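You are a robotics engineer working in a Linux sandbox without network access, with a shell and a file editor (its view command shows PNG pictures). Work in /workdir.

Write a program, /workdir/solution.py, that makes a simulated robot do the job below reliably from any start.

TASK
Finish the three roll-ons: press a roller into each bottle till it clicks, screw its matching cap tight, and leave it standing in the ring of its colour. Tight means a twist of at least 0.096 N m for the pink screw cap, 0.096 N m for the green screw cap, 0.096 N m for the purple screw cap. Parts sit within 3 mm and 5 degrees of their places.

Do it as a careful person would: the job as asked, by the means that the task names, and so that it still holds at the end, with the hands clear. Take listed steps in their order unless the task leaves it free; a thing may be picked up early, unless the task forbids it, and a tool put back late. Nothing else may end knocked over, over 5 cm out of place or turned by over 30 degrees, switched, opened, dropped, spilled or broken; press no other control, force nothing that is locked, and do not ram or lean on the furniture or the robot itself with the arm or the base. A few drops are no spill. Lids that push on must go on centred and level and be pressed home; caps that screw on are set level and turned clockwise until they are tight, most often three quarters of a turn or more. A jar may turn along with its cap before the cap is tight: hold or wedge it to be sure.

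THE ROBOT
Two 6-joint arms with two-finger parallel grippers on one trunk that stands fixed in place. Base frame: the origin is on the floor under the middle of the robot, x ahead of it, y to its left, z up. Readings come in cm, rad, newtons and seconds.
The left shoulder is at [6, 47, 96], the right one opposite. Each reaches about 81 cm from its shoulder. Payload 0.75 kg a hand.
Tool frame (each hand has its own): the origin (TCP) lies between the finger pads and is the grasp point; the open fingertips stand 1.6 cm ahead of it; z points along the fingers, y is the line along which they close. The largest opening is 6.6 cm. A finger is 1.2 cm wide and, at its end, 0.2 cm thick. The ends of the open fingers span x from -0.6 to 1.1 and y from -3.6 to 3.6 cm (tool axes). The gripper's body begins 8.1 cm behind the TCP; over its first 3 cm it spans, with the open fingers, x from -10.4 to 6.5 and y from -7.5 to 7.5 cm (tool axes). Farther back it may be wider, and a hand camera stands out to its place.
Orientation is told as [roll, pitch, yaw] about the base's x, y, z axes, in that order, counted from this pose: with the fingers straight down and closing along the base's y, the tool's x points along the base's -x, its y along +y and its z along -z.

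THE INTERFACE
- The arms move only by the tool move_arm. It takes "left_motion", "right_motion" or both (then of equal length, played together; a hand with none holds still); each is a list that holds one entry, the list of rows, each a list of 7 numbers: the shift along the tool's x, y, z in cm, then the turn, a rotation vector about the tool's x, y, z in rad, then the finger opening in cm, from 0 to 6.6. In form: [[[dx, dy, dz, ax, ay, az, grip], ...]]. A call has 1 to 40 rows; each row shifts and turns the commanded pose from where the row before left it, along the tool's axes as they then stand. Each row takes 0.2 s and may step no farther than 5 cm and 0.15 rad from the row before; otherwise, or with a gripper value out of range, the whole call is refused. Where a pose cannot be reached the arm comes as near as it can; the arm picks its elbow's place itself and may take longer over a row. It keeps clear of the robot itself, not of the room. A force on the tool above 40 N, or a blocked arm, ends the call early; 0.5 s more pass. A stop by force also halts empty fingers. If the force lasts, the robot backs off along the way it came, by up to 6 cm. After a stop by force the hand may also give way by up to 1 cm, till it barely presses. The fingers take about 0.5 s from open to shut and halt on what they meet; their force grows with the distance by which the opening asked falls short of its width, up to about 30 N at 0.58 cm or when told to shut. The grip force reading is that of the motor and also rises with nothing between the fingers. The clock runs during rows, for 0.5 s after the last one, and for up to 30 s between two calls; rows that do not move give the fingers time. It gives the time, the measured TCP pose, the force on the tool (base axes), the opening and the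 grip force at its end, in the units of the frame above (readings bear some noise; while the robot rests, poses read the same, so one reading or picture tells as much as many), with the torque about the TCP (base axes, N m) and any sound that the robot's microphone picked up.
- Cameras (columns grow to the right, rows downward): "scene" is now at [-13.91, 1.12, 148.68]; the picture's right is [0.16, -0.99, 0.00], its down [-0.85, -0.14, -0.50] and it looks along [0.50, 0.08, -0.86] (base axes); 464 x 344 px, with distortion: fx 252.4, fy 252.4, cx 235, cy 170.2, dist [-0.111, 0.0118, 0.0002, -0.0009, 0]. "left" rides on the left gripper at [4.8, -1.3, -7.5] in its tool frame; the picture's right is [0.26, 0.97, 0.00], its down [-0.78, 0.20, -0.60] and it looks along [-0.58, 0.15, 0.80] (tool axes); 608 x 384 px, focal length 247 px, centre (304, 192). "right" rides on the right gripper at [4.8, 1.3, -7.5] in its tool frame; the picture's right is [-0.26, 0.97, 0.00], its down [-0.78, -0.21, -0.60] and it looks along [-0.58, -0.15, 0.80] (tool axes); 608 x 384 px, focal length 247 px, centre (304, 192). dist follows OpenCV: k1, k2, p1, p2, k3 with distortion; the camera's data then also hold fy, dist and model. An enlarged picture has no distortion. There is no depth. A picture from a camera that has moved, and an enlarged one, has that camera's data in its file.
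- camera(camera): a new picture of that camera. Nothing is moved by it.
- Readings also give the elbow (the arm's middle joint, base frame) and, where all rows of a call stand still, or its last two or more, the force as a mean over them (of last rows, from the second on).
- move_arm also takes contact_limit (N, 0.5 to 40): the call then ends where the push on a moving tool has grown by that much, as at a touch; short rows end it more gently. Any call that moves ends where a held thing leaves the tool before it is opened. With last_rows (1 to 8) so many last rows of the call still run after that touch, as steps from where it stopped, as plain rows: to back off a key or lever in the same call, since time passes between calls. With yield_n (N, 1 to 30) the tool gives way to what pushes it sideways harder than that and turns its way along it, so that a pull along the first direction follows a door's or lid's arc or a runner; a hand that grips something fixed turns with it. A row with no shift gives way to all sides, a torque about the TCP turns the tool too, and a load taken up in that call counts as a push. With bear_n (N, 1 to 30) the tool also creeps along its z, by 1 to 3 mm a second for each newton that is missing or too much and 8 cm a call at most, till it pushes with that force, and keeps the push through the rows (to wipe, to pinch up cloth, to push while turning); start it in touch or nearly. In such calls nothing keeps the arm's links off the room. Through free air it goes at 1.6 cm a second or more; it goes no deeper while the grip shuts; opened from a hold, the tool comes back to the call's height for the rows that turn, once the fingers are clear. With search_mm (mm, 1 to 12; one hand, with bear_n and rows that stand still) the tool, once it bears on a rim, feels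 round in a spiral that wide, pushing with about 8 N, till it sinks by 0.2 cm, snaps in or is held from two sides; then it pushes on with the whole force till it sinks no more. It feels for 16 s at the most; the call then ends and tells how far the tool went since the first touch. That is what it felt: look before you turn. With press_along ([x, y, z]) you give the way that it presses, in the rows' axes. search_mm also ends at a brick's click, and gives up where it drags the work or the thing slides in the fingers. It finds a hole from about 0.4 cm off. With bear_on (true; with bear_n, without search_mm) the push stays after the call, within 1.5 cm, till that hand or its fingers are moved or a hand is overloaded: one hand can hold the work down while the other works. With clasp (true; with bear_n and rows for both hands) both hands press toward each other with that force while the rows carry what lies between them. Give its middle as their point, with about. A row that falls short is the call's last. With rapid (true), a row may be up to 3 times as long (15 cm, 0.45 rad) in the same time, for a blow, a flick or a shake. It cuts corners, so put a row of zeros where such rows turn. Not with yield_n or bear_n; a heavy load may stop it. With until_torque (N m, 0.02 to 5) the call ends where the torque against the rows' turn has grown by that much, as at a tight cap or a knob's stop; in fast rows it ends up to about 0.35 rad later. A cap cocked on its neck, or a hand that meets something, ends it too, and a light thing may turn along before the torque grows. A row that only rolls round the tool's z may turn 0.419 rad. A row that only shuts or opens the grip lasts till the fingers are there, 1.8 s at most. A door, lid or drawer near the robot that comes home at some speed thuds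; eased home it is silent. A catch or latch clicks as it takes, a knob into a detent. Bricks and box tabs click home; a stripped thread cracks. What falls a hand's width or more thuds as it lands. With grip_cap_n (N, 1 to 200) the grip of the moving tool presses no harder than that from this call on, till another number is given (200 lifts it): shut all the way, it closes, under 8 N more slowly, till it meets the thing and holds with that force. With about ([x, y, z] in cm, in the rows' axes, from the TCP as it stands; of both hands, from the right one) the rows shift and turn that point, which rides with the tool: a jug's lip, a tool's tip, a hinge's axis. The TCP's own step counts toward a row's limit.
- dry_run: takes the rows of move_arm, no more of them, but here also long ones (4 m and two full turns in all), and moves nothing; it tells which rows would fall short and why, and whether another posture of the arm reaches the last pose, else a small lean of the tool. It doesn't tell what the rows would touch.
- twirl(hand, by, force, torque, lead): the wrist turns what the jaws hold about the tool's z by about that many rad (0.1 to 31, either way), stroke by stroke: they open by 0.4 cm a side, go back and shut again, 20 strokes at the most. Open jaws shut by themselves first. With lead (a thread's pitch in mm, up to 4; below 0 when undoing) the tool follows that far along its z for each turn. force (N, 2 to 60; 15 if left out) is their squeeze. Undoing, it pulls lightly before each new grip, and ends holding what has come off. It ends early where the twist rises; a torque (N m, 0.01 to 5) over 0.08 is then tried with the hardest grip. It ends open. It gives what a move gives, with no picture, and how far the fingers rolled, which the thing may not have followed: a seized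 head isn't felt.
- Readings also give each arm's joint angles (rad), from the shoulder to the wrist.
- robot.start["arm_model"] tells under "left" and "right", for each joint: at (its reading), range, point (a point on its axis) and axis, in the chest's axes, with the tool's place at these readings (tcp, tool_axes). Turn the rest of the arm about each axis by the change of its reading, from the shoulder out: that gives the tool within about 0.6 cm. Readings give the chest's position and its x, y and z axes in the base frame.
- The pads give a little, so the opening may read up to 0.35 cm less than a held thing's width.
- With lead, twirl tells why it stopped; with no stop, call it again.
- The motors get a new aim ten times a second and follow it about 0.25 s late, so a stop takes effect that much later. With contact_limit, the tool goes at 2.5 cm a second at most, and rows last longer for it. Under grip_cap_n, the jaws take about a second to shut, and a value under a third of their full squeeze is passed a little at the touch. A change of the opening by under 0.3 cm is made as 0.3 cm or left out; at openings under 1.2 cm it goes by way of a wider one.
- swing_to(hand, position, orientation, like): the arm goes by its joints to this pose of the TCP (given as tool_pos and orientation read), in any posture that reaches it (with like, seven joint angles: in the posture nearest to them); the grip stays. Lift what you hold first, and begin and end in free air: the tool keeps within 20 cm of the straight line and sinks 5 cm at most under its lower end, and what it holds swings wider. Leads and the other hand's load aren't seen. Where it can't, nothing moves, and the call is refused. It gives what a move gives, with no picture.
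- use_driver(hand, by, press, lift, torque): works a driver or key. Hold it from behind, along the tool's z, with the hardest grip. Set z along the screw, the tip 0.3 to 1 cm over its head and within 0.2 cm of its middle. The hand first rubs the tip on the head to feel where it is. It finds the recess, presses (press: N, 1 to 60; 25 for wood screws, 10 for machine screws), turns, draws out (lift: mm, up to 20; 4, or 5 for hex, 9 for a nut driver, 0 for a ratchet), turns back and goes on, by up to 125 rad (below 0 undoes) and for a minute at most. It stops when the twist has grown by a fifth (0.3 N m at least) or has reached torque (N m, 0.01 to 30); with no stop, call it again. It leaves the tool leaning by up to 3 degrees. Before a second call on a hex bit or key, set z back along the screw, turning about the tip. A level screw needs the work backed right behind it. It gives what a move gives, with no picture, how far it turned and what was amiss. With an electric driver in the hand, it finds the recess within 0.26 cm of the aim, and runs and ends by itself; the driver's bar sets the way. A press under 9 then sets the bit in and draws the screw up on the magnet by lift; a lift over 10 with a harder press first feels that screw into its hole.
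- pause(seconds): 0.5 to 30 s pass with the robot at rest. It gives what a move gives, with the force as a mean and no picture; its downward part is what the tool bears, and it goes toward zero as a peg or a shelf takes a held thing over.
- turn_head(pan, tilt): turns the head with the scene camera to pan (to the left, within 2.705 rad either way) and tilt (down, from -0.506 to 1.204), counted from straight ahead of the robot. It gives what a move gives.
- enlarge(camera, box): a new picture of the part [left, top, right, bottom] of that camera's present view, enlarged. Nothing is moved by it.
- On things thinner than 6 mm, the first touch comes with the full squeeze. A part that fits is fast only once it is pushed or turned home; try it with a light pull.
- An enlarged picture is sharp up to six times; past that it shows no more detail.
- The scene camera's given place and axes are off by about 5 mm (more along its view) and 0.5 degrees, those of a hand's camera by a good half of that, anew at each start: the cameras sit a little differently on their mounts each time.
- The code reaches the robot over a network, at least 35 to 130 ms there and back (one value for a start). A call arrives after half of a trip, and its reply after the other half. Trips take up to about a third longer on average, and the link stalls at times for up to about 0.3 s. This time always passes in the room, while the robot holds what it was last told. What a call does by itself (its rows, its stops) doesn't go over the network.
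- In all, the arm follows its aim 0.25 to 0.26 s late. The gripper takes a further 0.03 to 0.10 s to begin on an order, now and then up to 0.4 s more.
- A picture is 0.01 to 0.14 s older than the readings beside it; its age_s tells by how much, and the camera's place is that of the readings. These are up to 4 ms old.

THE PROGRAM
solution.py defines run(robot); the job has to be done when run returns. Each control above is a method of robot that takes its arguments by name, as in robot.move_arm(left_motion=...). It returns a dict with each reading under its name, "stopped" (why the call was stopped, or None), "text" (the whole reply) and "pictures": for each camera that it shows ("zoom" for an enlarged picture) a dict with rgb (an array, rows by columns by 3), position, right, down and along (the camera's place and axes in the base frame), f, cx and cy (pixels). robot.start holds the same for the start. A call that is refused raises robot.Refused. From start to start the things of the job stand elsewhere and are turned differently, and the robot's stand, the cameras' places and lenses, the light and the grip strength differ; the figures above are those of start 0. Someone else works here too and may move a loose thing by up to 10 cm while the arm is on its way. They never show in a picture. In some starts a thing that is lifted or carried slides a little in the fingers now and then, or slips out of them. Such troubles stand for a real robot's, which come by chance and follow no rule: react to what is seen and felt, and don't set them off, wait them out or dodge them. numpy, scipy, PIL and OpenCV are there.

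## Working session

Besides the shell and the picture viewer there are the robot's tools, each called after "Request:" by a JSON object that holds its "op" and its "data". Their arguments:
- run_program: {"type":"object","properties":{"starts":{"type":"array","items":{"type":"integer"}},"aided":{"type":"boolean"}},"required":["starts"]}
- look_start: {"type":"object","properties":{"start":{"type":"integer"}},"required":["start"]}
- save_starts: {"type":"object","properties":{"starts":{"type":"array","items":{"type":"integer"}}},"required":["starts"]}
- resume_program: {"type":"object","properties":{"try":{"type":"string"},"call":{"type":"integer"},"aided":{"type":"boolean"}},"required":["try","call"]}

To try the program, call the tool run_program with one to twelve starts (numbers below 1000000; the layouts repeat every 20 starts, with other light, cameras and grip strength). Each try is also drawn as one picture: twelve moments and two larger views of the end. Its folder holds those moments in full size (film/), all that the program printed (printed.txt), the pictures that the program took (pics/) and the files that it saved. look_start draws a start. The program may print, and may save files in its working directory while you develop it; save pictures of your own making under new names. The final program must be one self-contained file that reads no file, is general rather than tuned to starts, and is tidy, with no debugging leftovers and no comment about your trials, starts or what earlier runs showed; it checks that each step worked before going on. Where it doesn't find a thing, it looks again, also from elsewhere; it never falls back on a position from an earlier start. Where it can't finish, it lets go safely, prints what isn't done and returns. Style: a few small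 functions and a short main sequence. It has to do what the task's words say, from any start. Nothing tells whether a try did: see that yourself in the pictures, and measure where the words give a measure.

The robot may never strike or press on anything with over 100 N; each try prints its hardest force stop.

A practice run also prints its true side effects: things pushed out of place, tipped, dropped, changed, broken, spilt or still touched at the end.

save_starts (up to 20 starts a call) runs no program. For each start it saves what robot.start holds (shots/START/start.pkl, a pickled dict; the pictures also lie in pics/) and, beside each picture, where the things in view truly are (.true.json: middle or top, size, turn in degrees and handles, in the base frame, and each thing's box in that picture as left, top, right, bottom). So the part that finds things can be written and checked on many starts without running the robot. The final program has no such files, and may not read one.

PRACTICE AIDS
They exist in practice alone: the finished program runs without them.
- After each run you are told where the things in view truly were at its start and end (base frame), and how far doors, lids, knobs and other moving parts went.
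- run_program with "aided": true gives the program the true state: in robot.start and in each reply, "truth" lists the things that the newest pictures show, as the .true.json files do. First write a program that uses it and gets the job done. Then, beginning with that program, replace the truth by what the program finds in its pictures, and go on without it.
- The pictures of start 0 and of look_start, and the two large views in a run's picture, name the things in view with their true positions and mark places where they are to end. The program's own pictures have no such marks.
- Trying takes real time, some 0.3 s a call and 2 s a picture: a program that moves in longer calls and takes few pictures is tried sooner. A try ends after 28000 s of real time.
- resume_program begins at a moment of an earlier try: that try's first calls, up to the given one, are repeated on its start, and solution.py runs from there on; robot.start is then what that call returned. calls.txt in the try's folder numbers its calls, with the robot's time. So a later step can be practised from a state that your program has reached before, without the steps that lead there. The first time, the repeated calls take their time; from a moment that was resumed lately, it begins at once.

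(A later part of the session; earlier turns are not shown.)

```bash
cd /workdir && cat dev/bench.py dev/hand.py
```

```text
def board_outline(rgb):
    """The pixels round the largest patch of wood."""
    wood = np.linalg.norm(chroma(rgb.astype(np.float32)) - colour_cast(rgb) - WOOD, axis=2) < 0.09
    wood = cv2.morphologyEx((wood & (rgb.max(2) > 60)).astype(np.uint8), cv2.MORPH_OPEN, np.ones((3, 3)))
    patches = cv2.findContours(wood, cv2.RETR_EXTERNAL, cv2.CHAIN_APPROX_SIMPLE)[0]
    return cv2.convexHull(max(patches, key=cv2.contourArea))


class Bench:
    """How far each roll-on has come, and the board with what stands on it as the head's camera last showed them."""

    def __init__(self):
        self.states, self.rings = dict.fromkeys(HUES, OPEN), dict.fromkeys(HUES)
        self.cup, self.slid = None, np.zeros(3)

    def read(self, picture):
        """Finds everything; the board's height comes from its length until a hand has measured it at a cup."""
        self.view, self.things = View(picture, colour_cast(picture["rgb"])), []
        self.outline = board_outline(picture["rgb"])
        rays = np.array([self.view.ray(pixel) for pixel in self.outline[:, 0]])
        drop = BOARD_LENGTH / max(cv2.minAreaRect((rays[:, :2] / rays[:, 2:]).astype(np.float32))[1])
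        self.level = self.cup.foot[2] if self.cup else self.view.eye[2] - drop
        self.view.eye[2] = self.level + drop
        self.edge = np.array([self.ground(pixel, 0) for pixel in self.outline[:, 0]])
        self.bottles = {colour: self.find(self.states[colour] or TIGHT, colour, 0.18) for colour in HUES}
        self.caps = {colour: self.find(CAP, colour, 0.55) for colour in HUES}
        self.rings = {colour: self.find(RING, colour, 0.07, STAND_TOP) or self.rings[colour] for colour in HUES}
        for ring in filter(None, self.rings.values()):
            self.view.cover(self.view.outline(Thing(STAND, ring.colour, ring.at(-STAND_TOP)))[0], 3)
        self.rollers = list(filter(None, [self.find(CUPPED, "white", 0.17, 0.2) for _ in HUES]))

    def ground(self, pixel, height):
        ray = self.view.ray(pixel)
        return self.view.eye + ray * (self.level + height - self.view.eye[2]) / ray[2]

    def candidates(self, shape, colour, height, axis, lean, count):
        """Things of a kind with their middle at a height over the board, fitted to where their colour shows best."""
        view, half = self.view, axis * shape.height / 2
        score = view.scores(Thing(shape, colour, self.edge.mean(0) + UP * height - half, axis))[0]
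        score *= cv2.dilate(cv2.fillConvexPoly(np.zeros_like(score), self.outline, 1), np.ones((15, 15))) * view.free
        for _ in range(count):
            pixel = cv2.minMaxLoc(score)[3]
            cv2.circle(score, pixel, 14, 0, -1)
            thing = Thing(shape, colour, self.ground(np.array(pixel), height) - half, axis)
            yield view.refine(thing, thing, [0.5, 0.5, 0.3, lean, lean])

    def find(self, shape, colour, least, raised=0.0):
        """The likeliest thing of a kind on the board, if any; it is masked out for the searches that follow."""
        best = max(self.candidates(shape, colour, raised + shape.height / 2, UP, 0.01, 3), key=self.view.merit)
        if shape in (LOOSE, TIGHT) and self.view.merit(best) < 0.4:
            for angle in np.radians(range(0, 360, 15)):
                best = max(best, *self.candidates(shape, colour, shape.radius, turn(UP * angle)[0], 0.07, 1), key=self.view.merit)
        if self.view.merit(best) < least:
            return None
        self.view.cover(self.view.outline(best)[0], 5)
        self.things.append(best)
        return best

    def nearest_first(self, point):
        return sorted(HUES, key=lambda c: sum(np.linalg.norm(t.foot - point) for t in (self.bottles[c], self.caps[c]) if t))

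    def others(self, thing):
        return [other for other in self.things if apart(other, thing) > 2.2]

    def top(self, thing):
        return thing.at(thing.shape.height)[2] - self.level

    def room(self, thing, points):
        """How far these points stay from all but one thing."""
        return min([5] + [np.maximum(gap(points, other.foot, other.at(other.shape.height)) - other.shape.radius,
                                     points[:, 2] - self.level - self.top(other)).min() for other in self.others(thing)])

    def clearance(self, load, a, b):
        """How high over the board a thing has to go to pass all others between two places."""
        return max([0] + [self.top(other) for other in self.others(load) if gap(other.foot, a, b) < other.shape.radius + 3])


FINGER = np.array([[1.24, 1.22, -0.5], [0.81, 0.31, 1.6], [0.81, 0, 1.6], [-0.14, 0, 1.6], [-1.26, 0.31, -1.5],
                   [-2.3, 0.6, -4.5], [2.0, 3.0, -4.5], [2.0, 0.3, -4.5]])
BULK = np.vstack([np.mgrid[-10.4:6.5:7j, -7.5:7.5:7j, -8.1:-8.1:1j].reshape(3, -1).T,
                  FINGER + [0, 2.2, 0], FINGER * [1, -1, 1] - [0, 2.2, 0]])
STIFFNESS = np.array([45, 300, 330, 20, 50, 20])
SHOULDER_END, ROLL_END = 1.22, 3.05


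class Hand:
    """One arm with its camera: where it is read to be, and the joint angles that it was last told."""

    def __init__(self, robot, side):
        self.robot, self.side = robot, side
        model, chest = robot.start["arm_model"][side], np.array(robot.start["chest position"])
        self.zero, self.pivots, self.hinges = (np.delete(model[k], 2, 0) for k in ("at", "point", "axis"))
        self.pivots, self.hinges = self.pivots + chest, unit(self.hinges)
        self.home = np.array(model["tcp"]) + chest, Rotation.from_matrix(np.transpose(model["tool_axes"])).as_matrix()
        self.rest = self.pivots[1] + [22, 0, 7]
        self.slack = np.array([[-3, -40, -8, -3, -8, -4], [3, -4, 4, 3, 0, 4]]) / 1000
        self.lens = self.cast = self.mount = self.bias = self.mate = None
        self.held = self.source = self.stance = self.clicked = None
        self.read(robot.start)
        self.told, self.grip = self.joints, 6.6

    def read(self, reply):
        self.reply, self.opening = reply, reply[self.side + "_opening"]
        self.push, self.twist = reply[self.side + "_force"][2], reply[self.side + "_wrist_torque"][2]
        self.clicked = self.clicked or "snap" in reply["text"]
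        self.pos = np.array(reply[self.side + "_tool_pos"])
        self.rot = Rotation.from_euler("xyz", reply[self.side + "_orientation"]).as_matrix() @ DOWN
        self.joints = self.inverse(self.pos, self.rot, np.delete(reply[self.side + "_joint angles"], 2))
        if "commanded pose is now" in reply["text"] or self.side + " hand out of reach" in reply["text"]:
            self.told = self.joints + self.slack.mean(0)

    def note(self, reply):
        self.read(reply)
        self.mate.read(reply)
        check(not reply.get("stopped"), reply.get("stopped"))

    def forward(self, joints):
        """The tool's place and axes at these joint angles, and how they change with each."""
        rot, shift, hinges, pivots = np.eye(3), np.zeros(3), [], []
        for hinge, pivot, angle in zip(self.hinges, self.pivots, joints - self.zero):
            hinges.append(rot @ hinge)
            pivots.append(rot @ pivot + shift)
            rot = rot @ turn(hinge * angle)
            shift = pivots[-1] - rot @ pivot
        pos = rot @ self.home[0] + shift
        return pos, rot @ self.home[1], np.c_[np.cross(hinges, pos - pivots), hinges].T

    def inverse(self, pos, rot, joints):
        weights = np.array([1, 1, 1, 20, 20, 20])
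        for _ in range(30):
            now, axes, rates = self.forward(joints)
            miss, rates = weights * np.r_[pos - now, turn_of(rot @ axes.T)], weights[:, None] * rates
            if abs(miss).max() < 1e-3:
                break
            step = np.linalg.solve(rates.T @ rates + 0.01 * np.eye(6), rates.T @ miss)
            joints = joints + step * min(1, 0.3 / abs(step).max())
        return joints

    def heading(self, point):
        """Axes whose x points from the shoulder toward a place."""
        way = point - self.pivots[0]
        return turn(UP * np.arctan2(way[1], way[0]))

    def facing(self, point, tilt):
        """Tool axes that point away from the shoulder, tilted from straight down."""
        return self.heading(point) @ turn([0, -tilt, 0]) @ DOWN

    def posture(self, pos, rot):
        tilt = np.arccos(np.clip(-rot[2, 2], -1, 1))
        roll = turn_of(self.facing(pos, tilt).T @ rot)[2]
        return self.inverse(pos, rot, np.array([turn_of(self.heading(pos))[2], 0.6, 1.3, 0, 1.2 - tilt, roll]))

    def ease(self, poses):
        """How far the arm stays from its joints' ends and from a straight elbow or wrist, at the worst of these poses."""
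        _, shoulder, elbow, _, wrist, roll = np.transpose([self.posture(*pose) for pose in poses])
        return min(0.5, *(5 * (SHOULDER_END - shoulder)), *(elbow - 0.25), *wrist, *(ROLL_END - abs(roll)))

    def best_tilt(self, points, least):
        """The tilt that is easiest at all of these points."""
        return max(np.arange(least, 0.87, 0.03), key=lambda tilt: self.ease([(p, self.facing(p, tilt)) for p in points]))

    def hold(self, thing):
        self.held = thing.moved(self.rot.T, -self.pos @ self.rot)

    def load(self):
        return self.held.moved(self.rot, self.pos)

    def swing(self, pos, rot):
        before, self.told = self.joints, self.posture(pos, rot)
        pos, rot, _ = self.forward(self.told)
        self.note(self.robot.swing_to(hand=self.side, position=pos.tolist(), like=np.insert(self.told, 2, 0).tolist(),
                                      orientation=Rotation.from_matrix(rot @ DOWN).as_euler("xyz").tolist()))
        self.learn((self.joints - before) * (abs(self.joints - before) > 0.03), before)

    def steer(self, *goals, pace=1.0):
        """Tells the joints these angles one after the other; pace is in cm a row."""
        rows = []
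        for goal in goals:
            (pos, rot, _), (end, axes, _) = self.forward(self.told), self.forward(goal)
            twist = turn_of(rot.T @ axes)
            count = int(max(np.linalg.norm(end - pos) / pace, np.linalg.norm(twist) / 0.12)) + 1
            rows += [[*((end - pos) @ rot @ turn(twist * i / count) / count), *(twist / count), self.grip] for i in range(count)]
            self.told = goal
        self.play(rows + [[0] * 6 + [self.grip]])

    def play(self, rows, **options):
        for first in range(0, len(rows), 40):
            self.note(self.robot.move_arm(**{self.side + "_motion": [np.array(rows[first:first + 40]).tolist()]}, **options))

    def glide(self, pos, rot, pace=1.0):
        """Moves the tool to a pose as read, first taking up the slack of each joint that has to turn."""
        before, rates, self.bias = self.joints, self.forward(self.joints)[2], None
        way = self.inverse(pos, rot, before) - before
        check((before + way)[2] > 0.2 and np.linalg.norm(self.forward(before + way)[0] - pos) < 0.1, "a place is out of reach")
        if np.linalg.norm(pos - self.pos) < 0.4 and np.linalg.norm(turn_of(rot @ self.rot.T)) < 0.015:
            way = np.r_[np.linalg.solve(rates[:3, :3], pos - self.pos), 0, 0, 0]
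        lead, asked = self.told - before, abs(way) > [0.0005, 0.001, 0.001, 0.003, 0.003, 0.004]
        taut = np.where(way > 0, np.maximum(lead, self.slack[1]), np.minimum(lead, self.slack[0]))
        taut = before + np.where(asked, taut, lead)
        self.steer(taut, taut + way, pace=pace)
        self.learn(way * asked, before)

    def learn(self, way, before):
        """Notes by how much each joint lags when it turns that way."""
        lead = self.told - self.joints
        for joint in np.flatnonzero((way != 0) & (abs(lead - self.slack.mean(0)) < 0.04) & (self.push < 5)):
            side = int(way[joint] > 0)
            moved = (self.joints - before)[joint] * np.sign(way[joint]) > 0.002
            self.slack[side, joint] += (0.6 if moved else 1.0) * (lead[joint] - self.slack[side, joint])

    def reach(self, pos, rot, near=0.06, height=0.15, pace=1.0):
        """Glides to a pose until the tool is that near across and in height; a miss in height alone is let be."""
        for attempt in range(8):
            miss = pos - self.pos
            if attempt and np.hypot(*miss[:2]) < near and abs(miss[2]) < height and np.linalg.norm(turn_of(rot @ self.rot.T)) < 0.02:
                return True
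            self.glide(pos - UP * miss[2] * (attempt and abs(miss[2]) < height / 2), rot, pace)
        return False

    def press(self, pos, rot, force):
        """Holds a pose while pushing with a force; the aim is bent by as much as the soft joints give."""
        hold = self.inverse(pos, rot, self.joints)
        rates = self.forward(hold)[2]
        if self.bias is None:
            self.bias = np.r_[self.told[0] - self.joints[0], self.slack[1, 1], self.slack.mean(0)[2:]]
        self.steer(hold + self.bias + force @ rates[:3] / 100 / STIFFNESS, pace=0.3)
        miss, twist = pos - self.pos, turn_of(rot @ self.rot.T)
        miss, twist = (v - unit(force) * (v @ unit(force)) for v in (miss, twist))
        self.bias = self.bias + np.clip(0.7 * np.linalg.solve(rates, np.r_[miss, twist]), -0.01, 0.01)

    def relax(self):
        """Lets the joints rest where they are, so that the hand pushes on nothing."""
        self.steer(self.joints + self.slack.mean(0))

    def parked(self):
        return np.linalg.norm(self.pos - self.rest) < 3

    def park(self):
        """Rises, and goes aside where it hides nothing from the head."""
        if self.pos[2] < self.rest[2] - 10:
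            self.glide(np.r_[self.pos[:2], self.rest[2] - 9], self.rot, 2.5)
        if not self.parked():
            self.swing(self.rest, self.facing(self.rest, 0))

    def jaws(self, opening, force=200):
        self.grip = opening
        self.play([[0.0] * 6 + [opening]] * 3, grip_cap_n=force)

    def fingers(self):
        """The corners of both fingers in the tool's axes."""
        return [(FINGER + [0, self.opening / 2, 0]) * [1, side, 1] for side in (1, -1)]

    def calibrate(self):
        """Takes the camera's tint from the board, and its true place from the outline of the fingers."""
        self.note(self.robot.pause(seconds=1))
        picture = self.robot.camera(camera=self.side)["pictures"][self.side]
        self.lens = {**picture, **{k: picture[k] @ self.rot for k in ("right", "down", "along")}}
        self.lens["position"] = (picture["position"] - self.pos) @ self.rot
        self.cast, self.mount = colour_cast(picture["rgb"]), np.zeros(3)
        view = View(self.lens, self.cast)
        points, normals = [], []
        for corners, side in zip(self.fingers(), (-1, 1)):
            for i, count in ((0, 14), (2, 6), (3, 14)):
                points += list(corners[i] + np.outer(np.linspace(0.15, 0.9, count), corners[i + 1] - corners[i]))
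                normals += [unit(view.project(corners[i + 1]) - view.project(corners[i]))[::-1] * [side, -side]] * count
        grid, light = np.mgrid[-1:1:11j, -1:1:11j, -1:1:11j].reshape(3, -1).T, view.rgb.max(2)
        for span, band in ((0.9, 5), (0.27, 2.5), (0.08, 1.2), (0.03, 1.0)):
            shifts = self.mount + grid * span
            pixels = view.project(points - shifts[:, None])
            step = sum(np.sign(b) * view.sample(light, pixels + b * np.array(normals)) for b in band * np.array([-1, -0.5, 0.5, 1]))
            self.mount = shifts[step.sum(1).argmax()]

    def look(self, things, margin):
        """An enlarged picture of these things, with the fingers masked out."""
        wide = View(self.lens, 0, self.mount)
        ends = np.array([(t.at(h) - self.pos) @ self.rot for t in things for h in (0, t.shape.height)])
        room = (max(t.shape.radius for t in things) + margin) * wide.f / np.maximum(wide.depth(ends), 5)[:, None]
        size = np.array(wide.free.shape[::-1])
        low, high = (np.clip(edge, 0, size) for edge in ((wide.project(ends) - room).min(0), (wide.project(ends) + room).max(0)))
        half = size / 2 * max(*((high - low) / size), 1 / 5)
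        middle = np.clip((low + high) / 2, half, size - half)
        picture = self.robot.enlarge(camera=self.side, box=np.rint(np.r_[middle - half, middle + half]).astype(int).tolist())
        view = View(picture["pictures"]["zoom"], self.cast)
        self.rot = Rotation.from_matrix(view.axes.T @ wide.axes).as_matrix()
        self.pos = view.eye - self.rot @ self.lens["position"]
        self.joints = self.inverse(self.pos, self.rot, self.joints)
        view.eye = view.eye + self.rot @ self.mount
        for corners in self.fingers():
            view.cover(self.pos + corners @ self.rot.T, 5 + view.f / 100)
        return view
```

```bash
cd /workdir && cat dev/job.py
```

```text
PAD, TIP = np.array([0.25, 0, 0.7]), np.array([0.3, 0, 1.6])
WIND, REACH, CAP_GRIP = 2.9, 74.0, 8.5
GLANCES = [(-0.1, 0.85), (0.15, 0.95), (0.05, 0.75)]


def see_load(hand, view):
    """Checks how the hand holds its load, and masks it out."""
    load = hand.load()
    found = view.follow(load)
    check(found.match > 0.55, f"{load} is not seen in the fingers")
    hand.hold(found)
    check(np.linalg.norm(found.foot - load.foot) + 4 * np.linalg.norm(found.axis - load.axis) < 1.3, f"{load} has slipped")
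    view.cover(view.outline(found)[0], 8)


def sight(hand, thing, within, rise, lean):
    view = hand.look([thing] + ([hand.load()] if hand.held else []), within)
    if hand.held:
        see_load(hand, view)
    return view.locate(thing, within, rise, lean)


def see(hand, thing):
    """Measures anew where a thing is that the hand's camera has just seen."""
    found = sight(hand, thing, 1.2, 0.4, 0.035)
    check(found.match > 0.5, f"{thing} is not seen where it was")
    return found


def spot(hand, thing, rise=1.5, lean=0.1):
    """Finds a thing with the hand's camera, first roughly, then closely; if need be from other places."""
    for step in ([0, 2, -3], [0, -4, 0], None):
        rough = sight(hand, thing, 4, rise, lean)
        found = sight(hand, Thing(thing.shape, thing.colour, rough.at(2) - 2 * thing.axis, thing.axis), 1, rise, lean)
        if found.match > 0.5:
            return found
        check(step, f"{thing} is not seen where it was")
        hand.glide(hand.pos + hand.rot @ step, hand.rot, 2)


def close_in(hand, thing, stops, point=None, square=False):
    """Brings the load's foot, or a point between the fingers, in line with a thing, with a look between the stops.

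    A stop is a height on the thing's axis and a distance back from there along the fingers."""
    for count, (height, back) in enumerate(stops):
        if count:
            thing = see(hand, thing)
        if hand.held:
            point, twist = hand.held.foot, between(hand.load().axis, thing.axis)
        elif square:
            twist = between(-hand.rot[:, 2], thing.axis)
        else:
            twist = between(hand.rot[:, 1], unit(np.cross(thing.axis, np.cross(hand.rot[:, 1], thing.axis))))
        rot = turn(twist) @ hand.rot
        way = thing.at(height) - rot @ (point + [0, 0, back]) - hand.pos
        drift = (turn(between(thing.axis, UP)) @ way - way) * (not thing.lies())
        hand.reach(hand.pos + way + drift, rot, 0.06 + back / 20, 0.2 + back / 10)
        thing = thing.moved(np.eye(3), drift)
    return thing


def stand_by(hand, point, tilt, opening, twist=np.eye(3)):
    """Goes to where the open hand points at a place from a safe distance."""
    rot = hand.facing(point, tilt) @ twist
    pos = point - 11 * rot[:, 2]
    hand.swing(np.r_[pos[:2], max(pos[2], hand.pivots[1, 2] - 2)], rot)
    if hand.cast is None:
        hand.calibrate()
    hand.jaws(opening)
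    hand.glide(pos, rot, 2)


def grip(hand, thing, height):
    hand.jaws(0)
    width = 2 * np.interp(height, thing.shape.z, thing.shape.r)
    check(abs(hand.opening + 0.12 - width) < 0.25, f"the fingers missed {thing}")


def take(hand, thing, height, tilt, opening, twist=np.eye(3), pad=PAD):
    """Grips a thing on the board, at a height along its axis."""
    stand_by(hand, thing.at(height), tilt, opening, twist)
    thing = spot(hand, thing, 1.5 if hand.source else 2.5)
    thing = close_in(hand, thing, [(height, back) for back in (5.5, 2.5, 0)], pad, square=tilt == 0 and not thing.lies())
    grip(hand, thing, height)
    hand.hold(thing)
    hand.source, hand.stance = thing, hand.heading(thing.foot).T @ hand.rot


def carry(hand, bench, place, height, spare=1.2):
    """Takes the load to a height over a place, passing over other things with so much to spare."""
    def pose(point, height):
        rot = hand.heading(point) @ hand.stance
        return np.r_[point[:2], hand.source.foot[2] + height] - rot @ hand.held.foot, rot

    start, width = hand.load().foot, hand.opening
    if hand.parked():
        hand.swing(*pose(place, 16))
    else:
        side = np.cross(UP, unit(place - start))
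        routes = [[start, (start + place) / 2 + side * offset, place] for offset in (0, 4, -4, 8, -8)]
        needs = [max(bench.clearance(hand.source, *leg) for leg in zip(route, route[1:])) for route in routes]
        for point in routes[np.argmin(needs)]:
            hand.glide(*pose(point, max(min(needs) + spare, height)), 1.5)
            check(hand.opening > width - 0.2, f"{hand.held} has slipped")
    hand.reach(*pose(place, height), 0.3, 0.4, 1.5)


def lower(hand, depth):
    """Lowers the hand by so much, or till it rests on something."""
    end, rot = hand.pos - UP * depth, hand.rot
    for _ in range(int(depth / 0.45) + 4):
        height = hand.pos[2]
        hand.glide(end + UP * max(height - end[2] - 0.45, 0), rot, 0.3)
        if hand.pos[2] < end[2] + 0.15 or hand.push > (6 if height - hand.pos[2] < 0.25 else 10):
            break


def insert(hand, bench, target, lookout, stops, rim, seat):
    """Takes the load to a target and lowers it past a rim to its seat; where it catches, lifts it and aims anew.

    The lookout, ahead of the target, to its left and above it, is where the hand has a first look at it."""
    def height():
        return (hand.load().foot - target.foot)[2]

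    raised, source, heading = STAND_TOP * (target.shape is RING), hand.source, hand.heading(target.foot)
    carry(hand, bench, target.foot + heading @ lookout, raised + lookout[2])
    plumb = heading @ hand.heading(source.foot).T @ source.axis
    target = Thing(target.shape, target.colour, np.r_[target.foot[:2], source.foot[2] + raised], plumb)
    target = close_in(hand, spot(hand, target, 1.0, 0.05), stops)
    for _ in range(6):
        lower(hand, height() - seat + 0.6)
        if height() > (rim + seat) / 2:
            hand.relax()
            target = see(hand, target)
        if height() < (rim + seat) / 2:
            return target
        clear = height() + 0.45
        hand.glide(hand.pos + 0.5 * UP, hand.rot)
        target = close_in(hand, see(hand, target), [(clear, 0)] * 2)
    raise Trouble(f"{hand.held} does not go into place")


def release(hand, opening):
    hand.held = None
    hand.relax()
    hand.jaws(opening)
    hand.glide(hand.pos - 6 * hand.rot[:, 2], hand.rot, 1.5)


def set_down(hand, careful=1.5):
    """Stands the load on the board right below it, feeling for the board over the last stretch."""
    height = hand.load().foot[2] - hand.source.foot[2]
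    if height > careful + 0.5:
        hand.glide(hand.pos - UP * (height - careful), hand.rot)
    lower(hand, min(height, careful) + 2.5)
    release(hand, hand.opening + 2)


def shift(hand, bench, thing, height, place):
    """Moves a thing to another place on the board."""
    take(hand, thing, height, hand.best_tilt([thing.at(height), place + UP * height], 0.2), 5.2)
    carry(hand, bench, place + hand.source.foot - thing.foot, 1.2)
    set_down(hand)


def better_place(bench, thing, taker, ranges):
    """A place near a thing, free for one hand and at handy distances from the shoulders; none if it stands well enough."""
    places = thing.foot + np.mgrid[-25:26, -25:26, 0:1].reshape(3, -1).T
    cost = 0.05 * np.linalg.norm(places - thing.foot, axis=1)
    for hand, (least, most) in ranges.items():
        far = np.linalg.norm((places - hand.pivots[0])[:, :2], axis=1)
        cost += abs(far - np.clip(far, least, most))
    for other in bench.others(thing):
        tall = bench.top(other) > 5
        lane = places + 16 * tall * unit(taker.pivots[0] - places)
        cost += 2 * np.maximum(other.shape.radius + 3.5 + 2 * tall - gap(other.foot, places, lane), 0)
    edge = bench.edge[:, :2].astype(np.float32)
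    cost += [5 * max(4 - cv2.pointPolygonTest(edge, (x, y), True), 0) for x, y, _ in places]
    return places[cost.argmin()] if cost[len(places) // 2] > cost.min() + 1.5 else None


def stand_up(hands, bench, bottle):
    """Takes a bottle that has fallen over by its cap, turns it upright and stands it on a free place."""
    def comfort(hand, rot):
        return min(hand.ease([(point, rot), (point - 17 * rot[:, 2], rot)]), bench.room(bottle, point + (BULK - TIP) @ rot.T) / 4)

    point, along = bottle.at(CAP_GRIP), unit(bottle.axis * FLAT)
    over = np.array([-along, np.cross(UP, along), -UP]).T
    hand, rot = max(((hand, over @ turn([lean, 0, 0]) @ turn([0, nod, 0])) for hand in hands
                     for lean in (0, -0.15, 0.15, -0.3, 0.3) for nod in (0.3, 0.45, 0.2)), key=lambda choice: comfort(*choice))
    check(comfort(hand, rot) > 0, f"{bottle} lies where no hand can take it")
    take(hand, bottle, CAP_GRIP, 0, 4.4, hand.facing(point, 0).T @ rot, (PAD + TIP) / 2)
    place = better_place(bench, bottle, hand, {hand: (44, 60)})
    place = (bottle.foot if place is None else place) * FLAT + UP * (hand.source.at(CAP_GRIP)[2] - bottle.shape.radius)
    hand.glide(hand.pos + 14 * UP, hand.rot, 1.5)
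    rot = hand.facing(place, np.arccos(-hand.held.axis[2]))
    rot = turn(between(rot @ hand.held.axis, UP)) @ rot
    hand.source = Thing(bottle.shape, bottle.colour, place)
    hand.swing(place + 12 * UP - rot @ hand.held.foot, rot)
    set_down(hand, 3)


def slide_board(hand, bench, way):
    """Slides the board along a way, with the cup that was emptied first as a handle."""
    cup = bench.cup.moved(np.eye(3), bench.slid)
    stand_by(hand, cup.at(2), hand.best_tilt([cup.at(3)], 0.2), 4.5)
    hand.reach(cup.at(2) - hand.rot @ TIP, hand.rot)
    lower(hand, 3.5)
    grip(hand, cup, 0.3)
    pos, rot, slid = hand.pos, hand.rot, bench.slid
    for share in np.minimum(np.arange(18) / 12, 1):
        hand.press(np.r_[(pos + share * way)[:2], hand.pos[2]], rot, -6 * UP)
        bench.slid = slid + (hand.pos - pos) * FLAT
    release(hand, 4.5)


def push_home(hand):
    """Presses straight down, harder step by step; tells whether the roller clicked."""
    pos, rot = hand.pos, hand.rot
    hand.relax()
    for force in range(5, 31, 3):
        if not hand.clicked and hand.pos[2] > pos[2] - 0.45:
            hand.press(np.r_[pos[:2], hand.pos[2]], rot, -force * UP)
    hand.relax()
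    return hand.clicked


def fit_roller(left, right, bench, bottle):
    """Puts a roller into a bottle's neck and presses it."""
    if not left.held:
        check(bench.rollers, "no roller is seen")
        bottles = [other.foot for other in bench.bottles.values() if other]
        roller = max(bench.rollers, key=lambda roller: np.linalg.norm(roller.foot - bottles, axis=1).min())
        take(left, roller, 1.15, left.best_tilt([roller.at(3), bottle.at(10)], 0.2), 3.8, pad=TIP)
        left.held.shape, left.source.foot = ROLLER, left.source.at(-0.2)
        bench.cup = bench.cup or left.source
    left.clicked = False
    bottle = insert(left, bench, bottle, [-0.3, 0, 10.5], [(9, 0.7), (9, 0), (8.1, 0), (8, 0)], OPEN.height, ROLLER_REST)
    if not push_home(left):
        mouth = see(left, bottle).at(OPEN.height)
        check(left.load().foot[2] < mouth[2] - 0.3, "the roller is not in the neck")
    release(left, 4.5)
    return LOADED if left.clicked else PLUGGED


def press_roller(left, right, bench, bottle):
    """Presses a roller that has not clicked yet with the fingertips."""
    top = PLUGGED.height
    stand_by(left, bottle.at(top), left.best_tilt([bottle.at(top + 2)], 0.05), 0.6)
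    bottle = spot(left, bottle)
    if sight(left, Thing(OPEN, bottle.colour, bottle.foot, bottle.axis), 1, 1, 0.05).match > bottle.match:
        return OPEN
    close_in(left, bottle, [(top + 0.4, back) for back in (4, 1, 0)], TIP)
    lower(left, 1.2)
    check(push_home(left), "the roller does not click")
    release(left, 4.5)
    return LOADED


def set_cap(left, right, bench, bottle):
    """Sets the cap level on its bottle."""
    cap = bench.caps[bottle.colour]
    beyond = np.linalg.norm((cap.foot - right.pivots[0]) * FLAT) - REACH
    if beyond > 0:
        slide_board(left, bench, unit(((right.pivots[0] + bench.cup.foot) / 2 - cap.foot) * FLAT) * (beyond + 4))
        return LOADED
    points = cap.at(3), bottle.at(10)
    tilt = right.best_tilt(points, 0.4)
    if right.ease([(point, right.facing(point, tilt)) for point in points]) < 0.17:
        place = better_place(bench, cap, right, {right: (55, 69)})
        if place is not None:
            shift(right, bench, cap, 2.2, place)
            return LOADED
    take(right, cap, 2.2, tilt, 5.5)
    insert(right, bench, bottle, [-4, 4.5, 11.3], [(10.4, 0.7), (10, 0), (9.5, 0), (9.4, 0)], ROLLER_SEAT + 0.9, CAP_REST)
    release(right, 5)
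    return LOOSE


def wind_back(hand):
    """Takes a new grip on the cap, with the wrist turned back."""
    pos, rot, load = hand.pos, hand.rot, hand.load()
    hand.jaws(4.2)
    way = WIND - hand.joints[5]
    for share in (0.5, 1):
        hand.glide(pos, rot @ turn([0, 0, -share * way]))
    hand.reach(pos, rot @ turn([0, 0, -way]), 0.1)
    grip(hand, load, CAP_GRIP)
    hand.hold(load)


def tighten(left, right):
    """Turns the cap in small steps; tells whether the twist between the hands rose before the wrist ran out."""
    left.jaws(0, 22)
    twists = []
    while left.joints[5] > 0.2 - WIND and left.opening > 2.55:
        left.steer(left.told - [0, 0, 0, 0, 0, 0.2])
        twists.append(left.twist - right.twist)
        if twists[0] > 0.3 or twists[-1] > 0.45 or sum(twists[-3:]) - 3 * min(np.median(twists), 0.15) > 0.45:
            return True
    return False


def screw_cap(left, right, bench, bottle):
    """Starts the cap on the board, then lifts the bottle into the other hand and turns till the twist rises."""
    take(left, bottle, CAP_REST + 2.2, 0, 5, turn(-WIND * UP), PAD * UP)
    pos, rot = left.pos, left.rot
    for roll, force in [(0, 6), (0, 10)] + [(roll, 11) for roll in np.linspace(0, 2 * WIND, 9)[1:]]:
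        left.press(np.r_[pos[:2], left.pos[2]], rot @ turn([0, 0, roll]), -force * UP)
    left.relax()
    wind_back(left)
    lifted = Thing(TRUNK, bottle.colour, left.load().foot + 8 * UP)
    stand_by(right, lifted.at(2.2) - right.heading(lifted.foot) @ [2, 0, 0], 1.5, 6)
    left.reach(left.pos + 8 * UP, left.rot, 0.3, 0.5)
    grip(right, close_in(right, spot(right, lifted), [(2.2, back) for back in (6, 3, 0)], PAD), 2.2)
    for _ in range(3):
        tight = tighten(left, right)
        if tight:
            break
        wind_back(left)
    left.steer(left.told + [0, 0, 0, 0, 0, 0.02])
    if left.opening < 2.68:
        left.jaws(4.2)
    grip(left, left.load(), CAP_GRIP)
    release(right, 6)
    right.glide(right.pos - 5 * right.rot[:, 2], right.rot, 2)
    set_down(left)
    check(tight, "the cap does not get tight")
    return TIGHT


def put_in_ring(left, right, bench, bottle):
    """Stands a finished bottle in the ring of its colour."""
    ring = bench.rings[bottle.colour]
    check(ring, f"the {bottle.colour} ring is not seen")
    take(right, bottle, 4.2, 0.66, 5.5)
    insert(right, bench, ring, [-3.7, 0, 5.9], [(1.2, 3), (1.2, 0), (0.5, 0), (0.4, 0)], 0, -WELL_DEPTH)
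    release(right, 3.8)
    return TIGHT


def survey(robot, hands, bench, glance):
    """Looks at the board with the head, with both hands out of the way."""
    for hand in hands:
        hand.park()
    pan, tilt = GLANCES[glance % len(GLANCES)]
    robot.turn_head(pan=pan, tilt=tilt)
    x, y, width, height = cv2.boundingRect(board_outline(robot.camera(camera="scene")["pictures"]["scene"]["rgb"]))
    bench.read(robot.enlarge(camera="scene", box=[x - 10, y - 10, x + width + 10, y + height + 10])["pictures"]["zoom"])


def next_step(left, right, bench, colour):
    """Does the next step for one roll-on and returns its new state, or None once it is seen standing in its ring."""
    state, bottle, cap, ring = (things[colour] for things in (bench.states, bench.bottles, bench.caps, bench.rings))
    if state in (LOOSE, TIGHT) and cap:
        return LOADED
    if state is LOADED and not cap:
        return LOOSE
    check(bottle, f"the {colour} bottle is not seen")
    if bottle.lies():
        stand_up((left, right), bench, bottle)
        return state
    if state is TIGHT and ring and apart(bottle, ring) < 3:
        return None
    displaced = np.linalg.norm(bench.slid) > 1
    if displaced and state is not LOADED:
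        slide_board(left, bench, -bench.slid)
        return state
    if state in (LOADED, LOOSE, TIGHT) and not displaced:
        place = better_place(bench, bottle, right, {right: (61, 69)} if state is TIGHT else {left: (40, 52), right: (63.5, 66.5)})
        if place is not None:
            shift(left, bench, bottle, 5.0, place)
            return state
    step = {OPEN: fit_roller, PLUGGED: press_roller, LOADED: set_cap, LOOSE: screw_cap, TIGHT: put_in_ring}[state]
    return step(left, right, bench, bottle)


def advance(robot, hands, bench, colour, glance):
    survey(robot, hands, bench, glance)
    bench.states[colour] = next_step(*hands, bench, colour)


def on_neck(hand, bench):
    """Whether the load is a cap that is down over a bottle's roller, so that lifting it may lift the bottle."""
    load = hand.load()
    low = load.shape is CAP and load.foot[2] < hand.source.foot[2] + ROLLER_SEAT + 1.5
    return low and any(apart(load, bottle) < 4 for bottle in bench.bottles.values() if bottle)


def clear_hands(hands, bench, keep):
    """Draws empty hands back and stands loads where they came from, but for one kind that may stay in hand."""
    for hand in hands:
        if hand.opening < 1:
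            hand.held = None
        if not hand.held and not hand.parked():
            release(hand, 5.5)
            hand.glide(hand.pos - 5 * hand.rot[:, 2], hand.rot, 2)
    for hand in hands:
        if hand.held and hand.held.shape is not keep:
            if apart(hand.load(), hand.source) > 2 and not on_neck(hand, bench):
                carry(hand, bench, hand.source.foot, 8, 6)
            set_down(hand, 8)


def attempt(step, *arguments):
    """Tells whether a step went without trouble of any kind."""
    try:
        step(*arguments)
    except Exception as trouble:
        print("Trouble:", trouble)
        return False
    return True


def make_safe(hands, bench, keep=None):
    for _ in range(3):
        if attempt(clear_hands, hands, bench, keep):
            break


def finish(robot, hands, bench, colour):
    """Works on one roll-on till it is done, or trouble has come too often."""
    troubles = 0
    for _ in range(20):
        if not attempt(advance, robot, hands, bench, colour, troubles):
            make_safe(hands, bench, keep=ROLLER)
            troubles += 1
        if not bench.states[colour] or troubles > 5:
            break


def run(robot):
    hands = left, right = Hand(robot, "left"), Hand(robot, "right")
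    left.mate, right.mate = right, left
    bench = Bench()
    if any(attempt(survey, robot, hands, bench, glance) for glance in range(len(GLANCES))):
        for colour in bench.nearest_first(right.pivots[0]):
            finish(robot, hands, bench, colour)
    make_safe(hands, bench)
    for colour, state in bench.states.items():
        if state:
            print(f"Not done: the {colour} roll-on")
```

```bash
cd /workdir && cat tmp/q10.py && cat dev/e13.py dev/e14.py dev/e15.py && cat dev/xdbg.py && tail -40 runs/053_start60/log.txt
```

```text
import os; os.environ['OMP_NUM_THREADS']='1'
for f in 'head vision shapes bench hand job dbg'.split(): exec(open(f'dev/{f}.py').read())
import re,time
class R: start=pickle.load(open('shots/0/start.pkl','rb'))
left,right=[Hand(R,s) for s in ('left','right')]
S=records('053_start60'); ims=[]
for i in (111,112,113):
    v,T=shot(S[i]); b=Bench(); b.states.update(purple=None,pink=TIGHT); t0=time.time(); b.read(v.pic); t=b.bottles['pink']
    print(i,t and (t.at(3.8),t.axis,t.match,View(v.pic,colour_cast(v.pic['rgb'])).merit(t)),time.time()-t0)
    ims.append(draw(View(v.pic,0),[t],size=(400,400)))
tile(ims,3)
n=k=0
for d in sorted(glob.glob('runs/05[23]_*')):
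    S=records(d[5:]); L=open(d+'/log.txt').read()
    for i,c in re.findall(r'#(\d+) c\d+ survey[^\n]*\n(?: +true[^\n]*\n)*== put_in_ring call \d+ cpu \d+ the (\w+)',L):
        v,T=shot(S[int(i)]); b=Bench(); b.things=T; b.view=v; t=[t for t in T if t.colour==c and t.shape is TIGHT][0]; b.level=t.foot[2]
        b.edge=np.array([b.ground(p,0) for p in board_outline(v.pic['rgb'])[:,0]])
        p=better_place(b,t,right,{right:(61,69)}); n+=1
        if p is not None: k+=1; print(d,c,t.foot,p)
print(k,n)

def run(robot):
    robot = Spy(robot)
    hands = left, right = Hand(robot, "left"), Hand(robot, "right")
    left.mate, right.mate = right, left
    bench = Bench(); bench.states.update(purple=None, pink=None, green=LOADED)
    bench.cup = Thing(CUPPED, 'white', [37.62, -5.22, 75.21], [-0.03, 0.05, 1])
    finish(robot, hands, bench, 'green'); print(bench.states)

FIRED = {'noclick', 'tighten', ('over', 'roller'), ('over', 'cap'), ('over', 'bottle'), ('in', 'roller')}
def once(key):
    if key in FIRED: return False
    FIRED.add(key); return True
_push_home = push_home
def push_home(hand):
    if hand.held and once('noclick'): hand.relax(); return hand.clicked
    return _push_home(hand)
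_close_in = close_in
def close_in(hand, thing, *a, **k):
    r = _close_in(hand, thing, *a, **k)
    if hand.held and thing.colour == 'purple' and once(('over', hand.held.shape.name)): raise Trouble('inject over ' + hand.held.shape.name)
    return r
_lower2 = lower
def lower(hand, depth):
    _lower2(hand, depth)
    import inspect
    if hand.held and inspect.stack()[1].function == 'insert' and ('over', 'bottle') in FIRED and inspect.stack()[1].frame.f_locals['target'].colour == 'purple' and once(('in', hand.held.shape.name)): raise Trouble('inject in ' + hand.held.shape.name)
_tighten = tighten
def tighten(left, right):
    if once('tighten'): raise Trouble('inject tighten')
    return _tighten(left, right)

def run(robot):
    robot = Spy(robot)
    hands = left, right = Hand(robot, "left"), Hand(robot, "right")
    left.mate, right.mate = right, left
    bench = Bench()
    for g in range(3):
        survey(robot, hands, bench, g)
        print('G', g, ' '.join('%s%s %.2f' % (sname(t.shape)[:3], t.colour[:2], t.merit) for t in bench.things), 'level %.1f' % bench.level)


import pickle, time
np.set_printoptions(precision=2, suppress=True, linewidth=200)
import builtins
def print(*a):
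    with open('log.txt', 'a') as f: builtins.print(*a, file=f)
    if not str(a[0]).startswith((' ', '==')): builtins.print(*a)
KEYS = ('time_s', 'left_', 'right_', 'chest', 'head', 'left joints', 'right joints')
def extra(r): return ' | '.join(l for l in r['text'].split('\n') if not l.startswith(KEYS))
def show(h, tag=''):
    r = h.reply; s = h.side
    print('   ', tag, s[0], 't', r['time_s'], 'pos', h.pos, 'q', h.joints[[2, 4, 5]], 'lead', np.round(1000 * (h.told - h.joints)).astype(int), 'F', r[s + '_force'], 'Tz', r[s + '_wrist_torque'][2], 'op', h.opening, extra(r)[:200])
NAMES = {'purple': ('lavender', 'purple'), 'green': ('mint', 'green'), 'pink': ('rose', 'pink'), 'white': ('roller',)}
class DBG: shots = []; truth = []; calls = 0; pic = None; n = 0; last = {}
def tshow(colour):
    for t in DBG.truth:
        if any(n in t['name'] for n in NAMES[colour]): print('        true', t['name'], t['centre'], 'yaw', t.get('yaw'), 'tilt', t.get('tilt'))
def sname(shape): return next(k for k, v in globals().items() if v is shape)
def dump(view, things, tag):
    ok, jpg = cv2.imencode('.png', view.rgb.astype(np.uint8)[:, :, ::-1])
    pic = {k: v for k, v in view.picture.items() if k != 'rgb'}
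    with open('shots.pkl', 'ab') as f: pickle.dump((tag, pic, jpg, view.cast, view.eye, np.packbits(view.free0), things, DBG.calls, DBG.truth), f)
    DBG.n += 1
def brief(t): return (sname(t.shape), t.colour, t.foot, t.axis, t.match)
class Spy:
    def __init__(self, robot): self.robot = robot; self.start = robot.start; self.Refused = robot.Refused
    def __getattr__(self, name):
        def call(**kw):
            r = getattr(self.robot, name)(**kw); DBG.calls += 1
            if r.get('pictures') and r.get('truth'): DBG.truth = r['truth']
            if 'time_s' in r and extra(r): print('    !', DBG.calls, name, 't', r['time_s'], extra(r)[:250])
            return r
        return call
_vinit = View.__init__
def vinit(self, picture, cast, shift=0.0): _vinit(self, picture, cast, shift); self.picture, self.cast, self.log = picture, cast, []; self.free0 = self.free
View.__init__ = vinit
_look = Hand.look
def look(self, things, margin): v = _look(self, things, margin); v.free0 = v.free.copy(); v.hand = self; return v
Hand.look = look
_locate = View.locate
def locate(self, thing, within, rise, lean):
    t = _locate(self, thing, within, rise, lean); h = getattr(self, 'hand', None)
    if h:
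        print('  #%d c%d' % (DBG.n, DBG.calls), h.side[0], sname(t.shape), t.colour, 'm %.2f' % t.match, 'foot', t.foot, 'ax', t.axis[:2], 'moved', t.foot - thing.foot, 'tool', (t.foot - h.pos) @ h.rot, *(('rel', (self.log[0].foot - t.foot) @ (turn(between(UP, t.axis)))) if self.log else ()))
        self.free0 = self.free.copy(); dump(self, [brief(t), brief(thing), within, rise, lean], h.side); self.log.append(t)
    return t
View.locate = locate
_follow = View.follow
def follow(view, load):
    h = view.hand; view.hand = None; view.free0 = view.free.copy(); t = _follow(view, load); view.hand = h
    print('  #%d c%d' % (DBG.n, DBG.calls), h.side[0], sname(t.shape), t.colour, 'm %.2f' % t.match, 'foot', t.foot, 'ax', t.axis[:2], 'moved', t.foot - load.foot, 'tool', (t.foot - h.pos) @ h.rot, 'LOAD 1')
    dump(view, [brief(t), brief(load), .8, .8, .06], h.side); view.log.append(t); return t
View.follow = follow
_check = check
def check(c, complaint):
    if not c and 'fingers' in str(complaint): print('    openings', [(h.side[0], h.opening) for h in DBG.hands])
    _check(c, complaint)
DBG.hands = []
_hinit = Hand.__init__
def hinit(self, *a): _hinit(self, *a); DBG.hands.append(self)
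Hand.__init__ = hinit
def wrap(name, after=None):
    f = globals()[name]
    def g(*a, **k):
        if not after: print('==', name, 'call', DBG.calls, 'cpu %.0f' % time.process_time(), *[x for x in a if isinstance(x, Thing)])
        r = f(*a, **k)
        if after: after(r, *a)
        return r
    globals()[name] = g
for n in 'stand_up slide_board fit_roller press_roller shift set_cap screw_cap put_in_ring clear_hands'.split(): wrap(n)
for n in 'grip lower carry wind_back release'.split(): wrap(n, lambda r, h, *a, n=n: show(h, n + ('' if r is None else ' %.2f' % r)))
_merit = View.merit
def vmerit(view, thing): thing.merit = _merit(view, thing); return thing.merit
View.merit = vmerit
_attempt = attempt
def attempt(step, *a):
    def told(*a):
        import traceback
        try: step(*a)
        except Exception as e:
            if type(e).__name__ not in ('Trouble', 'Refused'): print('ODD', repr(e)[:200], ' < '.join('%s:%d' % (f.name, f.lineno) for f in traceback.extract_tb(e.__traceback__)[::-1][:8]))
            raise
    return _attempt(told, *a)
def surveyed(_, robot, hands, b, *a):
    print('  #%d c%d survey level %.1f' % (DBG.n, DBG.calls, b.level), ' '.join('%s%s%s %.2f' % (sname(t.shape)[:3], t.colour[:2], np.round(t.foot[:2], 1), t.merit) for t in b.things))
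    b.view.free0 = np.ones_like(b.view.free); dump(b.view, [brief(t) for t in b.things], 'scene')
    for t in DBG.truth:
        key = t['name'] if t['name'] != 'roller' else None
        now = (t['centre'], t.get('tilt'))
        if key and key in DBG.last and (np.linalg.norm(np.subtract(now[0], DBG.last[key][0])) > 0.25 or (now[1] or 0) > 2): print('        true', t['name'], t['centre'], 'yaw', t.get('yaw'), 'tilt', t.get('tilt'))
        DBG.last[key] = now
wrap('survey', surveyed)
_press = Hand.press
def press(self, pos, rot, force, **k): _press(self, pos, rot, force, **k); show(self, 'press %.0f' % np.linalg.norm(force))
Hand.press = press
def trace(*a):
    with open('trace.txt', 'a') as f: builtins.print(*a, file=f)
mr = lambda v: np.round(1000 * v).astype(int)
_glide = Hand.glide
def glide(self, pos, rot, pace=1.0, **k):
    p0, l0, q0 = self.pos, self.told - self.joints, self.joints
    try: _glide(self, pos, rot, pace, **k)
    finally: trace('c%d' % DBG.calls, self.side[0], 'want', pos - p0, 'miss', self.pos - pos, 'tw', mr(turn_of(self.rot @ rot.T)), 'dq', mr(self.joints - q0), 'lead', mr(self.told - self.joints), 'sl', mr(self.slack[0, :3]), mr(self.slack[1, :3]), 'F', self.reply[self.side + '_force'], 'op', self.opening, extra(self.reply)[:80])
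Hand.glide = glide
_steer = Hand.steer
def steer(self, *goals, **k):
    small = len(goals) == 1 and abs(goals[0][5] - self.told[5] + 0.2) < 1e-6
    _steer(self, *goals, **k)
    if small: DBG.tw.append((self.twist, self.mate.twist, self.opening))
Hand.steer = steer
DBG.tw = []
def tightened(r, *a):
    t = np.array(DBG.tw); DBG.tw = []
    print('    tighten', r, len(t), 'D', ' '.join('%d' % round(100 * x) for x in t[:, 0] - t[:, 1]), '| L', ' '.join('%d' % round(100 * x) for x in t[-6:, 0]), '| op', t[-3:, 2])
wrap('tighten', tightened)
_lower = lower
def lower(h, depth):
    z = h.pos[2]; _lower(h, depth); print('    lowered %.2f of %.2f, short %.2f' % (z - h.pos[2], depth, depth - z + h.pos[2]))
_run = run
def run(robot):
    import traceback
    try: _run(Spy(robot))
    except Exception as e:
        print('CRASH', repr(e)[:200], ' < '.join('%s:%d' % (f.name, f.lineno) for f in traceback.extract_tb(e.__traceback__)[::-1][:8]))
        print('  ', traceback.format_exc())
    print('cpu %.0f' % time.process_time(), 'calls', DBG.calls)
    grip r t 1031.1 pos [41.88  7.89 86.1 ] q [ 1.59 -0.83  0.02] lead [  3 -45 -16   6  -3  -3] F [0.6, -0.3, 0.4] Tz 0.02 op 3.07 
    tighten True 18 D 8 2 6 8 1 8 3 7 6 7 5 -2 2 15 9 6 25 42 | L -2 7 2 5 18 24 | op [2.77 2.77 2.77]
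    grip l t 1055.2 pos [42.24  7.74 93.87] q [ 1.01  1.45 -0.7 ] lead [ -2 -43  18   7 -20  -7] F [2.7, -2.6, 0.5] Tz 0.03 op 2.77 
    release r t 1059.5 pos [38.93  2.95 87.19] q [ 1.87 -0.99  0.01] lead [  4 -49   5   3  -2   1] F [4.1, 4.6, -4.7] Tz -0.04 op 5.99 
    lower l t 1069.2 pos [42.38  7.82 83.97] q [ 1.2   1.17 -0.67] lead [ -3  -9  24   8 -26  -8] F [3.5, -3.7, 12.8] Tz 0.04 op 2.77 
    lowered 1.84 of 4.00, short 2.16
    release l t 1073.7 pos [41.97  7.64 90.66] q [ 1.11  1.34 -0.67] lead [  2 -57  12   6 -17  -7] F [1.0, 0.3, -3.7] Tz 0.01 op 4.77 
  #160 c781 survey level 74.6 TIGpu[60.9 -7.7] 0.56 TIGgr[41.8  9.1] 0.53 RINgr[56.1 -3.7] 0.42 RINpi[52.5  0.2] 0.46
        true rose bottle [37.5, 4.3, 76.5] yaw -18.0 tilt 90
        true mint bottle [42.4, 8.6, 78.7] yaw -62.0 tilt 0
        true pink screw cap [36.1, 0.2, 76.5] yaw 162.0 tilt 90
        true green screw cap [42.4, 8.6, 83.1] yaw 170.0 tilt 0
== put_in_ring call 781 cpu 85 the green bottle
  #161 c785 r TIGHT green m 0.81 foot [42.51  8.35 74.49] ax [0.   0.01] moved [ 0.67 -0.79 -0.08] tool [ 2.77 -0.99 14.1 ]
  #162 c786 r TIGHT green m 0.78 foot [42.49  8.34 74.48] ax [0.   0.01] moved [-0.03 -0.03 -0.01] tool [ 2.75 -0.98 14.08]
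  #163 c788 r TIGHT green m 0.76 foot [42.5   8.44 74.57] ax [0.01 0.01] moved [-0.01  0.06  0.05] tool [ 2.91 -0.09  9.41]
  #164 c790 r TIGHT green m 0.73 foot [42.49  8.44 74.6 ] ax [0.01 0.02] moved [-0.03 -0.03  0.01] tool [3.01 0.05 6.52]
    grip r t 1100.9 pos [42.44  8.39 79.42] q [ 1.13  0.43 -0.05] lead [  1 -36 -11   5  -1  -1] F [0.4, -0.6, -0.2] Tz -0.01 op 3.11 
    carry r t 1109.7 pos [53.27 -6.2  87.99] q [ 1.35  0.49 -0.03] lead [ -5  -7 -15   7  -4  -6] F [-5.2, -5.1, -0.3] Tz 0.02 op 3.11 
  #165 c800 r TIGHT green m 0.80 foot [53.42 -6.11 83.26] ax [-0.    0.01] moved [0.05 0.03 0.01] tool [ 2.78 -0.01  3.89] LOAD 1
  #166 c800 r RING green m 1.00 foot [56.85 -4.32 76.89] ax [0.02 0.02] moved [ 0.7  -0.61 -0.35] tool [ 3.7  -0.91 11.23] rel [-3.53 -1.9   6.29]
  #167 c801 r TIGHT green m 0.80 foot [53.43 -6.1  83.26] ax [-0.  0.] moved [ 0.  0. -0.] tool [ 2.77 -0.01  3.89] LOAD 1
  #168 c801 r RING green m 1.00 foot [56.86 -4.32 76.86] ax [0.01 0.02] moved [ 0.02  0.   -0.02] tool [ 3.72 -0.91 11.25] rel [-3.52 -1.9   6.31]
  #169 c803 r TIGHT green m 0.76 foot [55.49 -5.44 80.32] ax [0.01 0.01] moved [ 0.01 -0.    0.  ] tool [ 2.77 -0.02  3.89] LOAD 1
  #170 c803 r RING green m 1.00 foot [56.82 -4.27 77.01] ax [0.02 0.01] moved [-0.08 -0.    0.1 ] tool [ 3.32 -0.02  7.61] rel [-1.38 -1.21  3.28]
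  #171 c812 r TIGHT green m 0.71 foot [56.98 -4.07 78.52] ax [0.01 0.01] moved [ 0.01  0.01 -0.01] tool [ 2.77 -0.02  3.91] LOAD 1
  #172 c812 r RING green m 0.99 foot [56.8 -4.3 77.1] ax [0.01 0.01] moved [-0.05 -0.05  0.05] tool [ 3.85 -0.07  4.88] rel [0.16 0.21 1.43]
  #173 c814 r TIGHT green m 0.68 foot [56.82 -4.31 77.57] ax [0.01 0.01] moved [-0.01 -0.    0.  ] tool [ 2.77 -0.01  3.9 ] LOAD 1
  #174 c814 r RING green m 0.96 foot [56.82 -4.27 77.11] ax [0.02 0.01] moved [0.   0.01 0.02] tool [3.03 0.02 4.28] rel [-0.   -0.04  0.45]
    lower r t 1148.0 pos [56.87 -4.28 80.39] q [ 1.1   0.48 -0.06] lead [-1  3 -1  4 -2 -5] F [-9.5, -7.0, 7.9] Tz -0.04 op 3.11 
    lowered 1.84 of 2.43, short 0.59
    release r t 1152.7 pos [54.33 -6.47 85.88] q [ 1.32  0.46 -0.06] lead [ -4 -51   4   8  -7 -10] F [7.9, 6.6, -1.8] Tz 0.01 op 3.77 
  #175 c833 survey level 74.6 TIGpu[61.  -7.7] 0.55 TIGgr[57.2 -3.7] 0.57 RINpi[52.5  0.3] 0.53
        true rose bottle [37.5, 4.3, 76.5] yaw -18.0 tilt 90
        true mint bottle [56.8, -4.2, 79.7] yaw -78.0 tilt 0
        true pink screw cap [36.1, 0.2, 76.5] yaw 162.0 tilt 90
        true green screw cap [56.8, -4.2, 84.1] yaw 154.0 tilt 0
== clear_hands call 833 cpu 96
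Not done: the pink roll-on
cpu 96 calls 833
```

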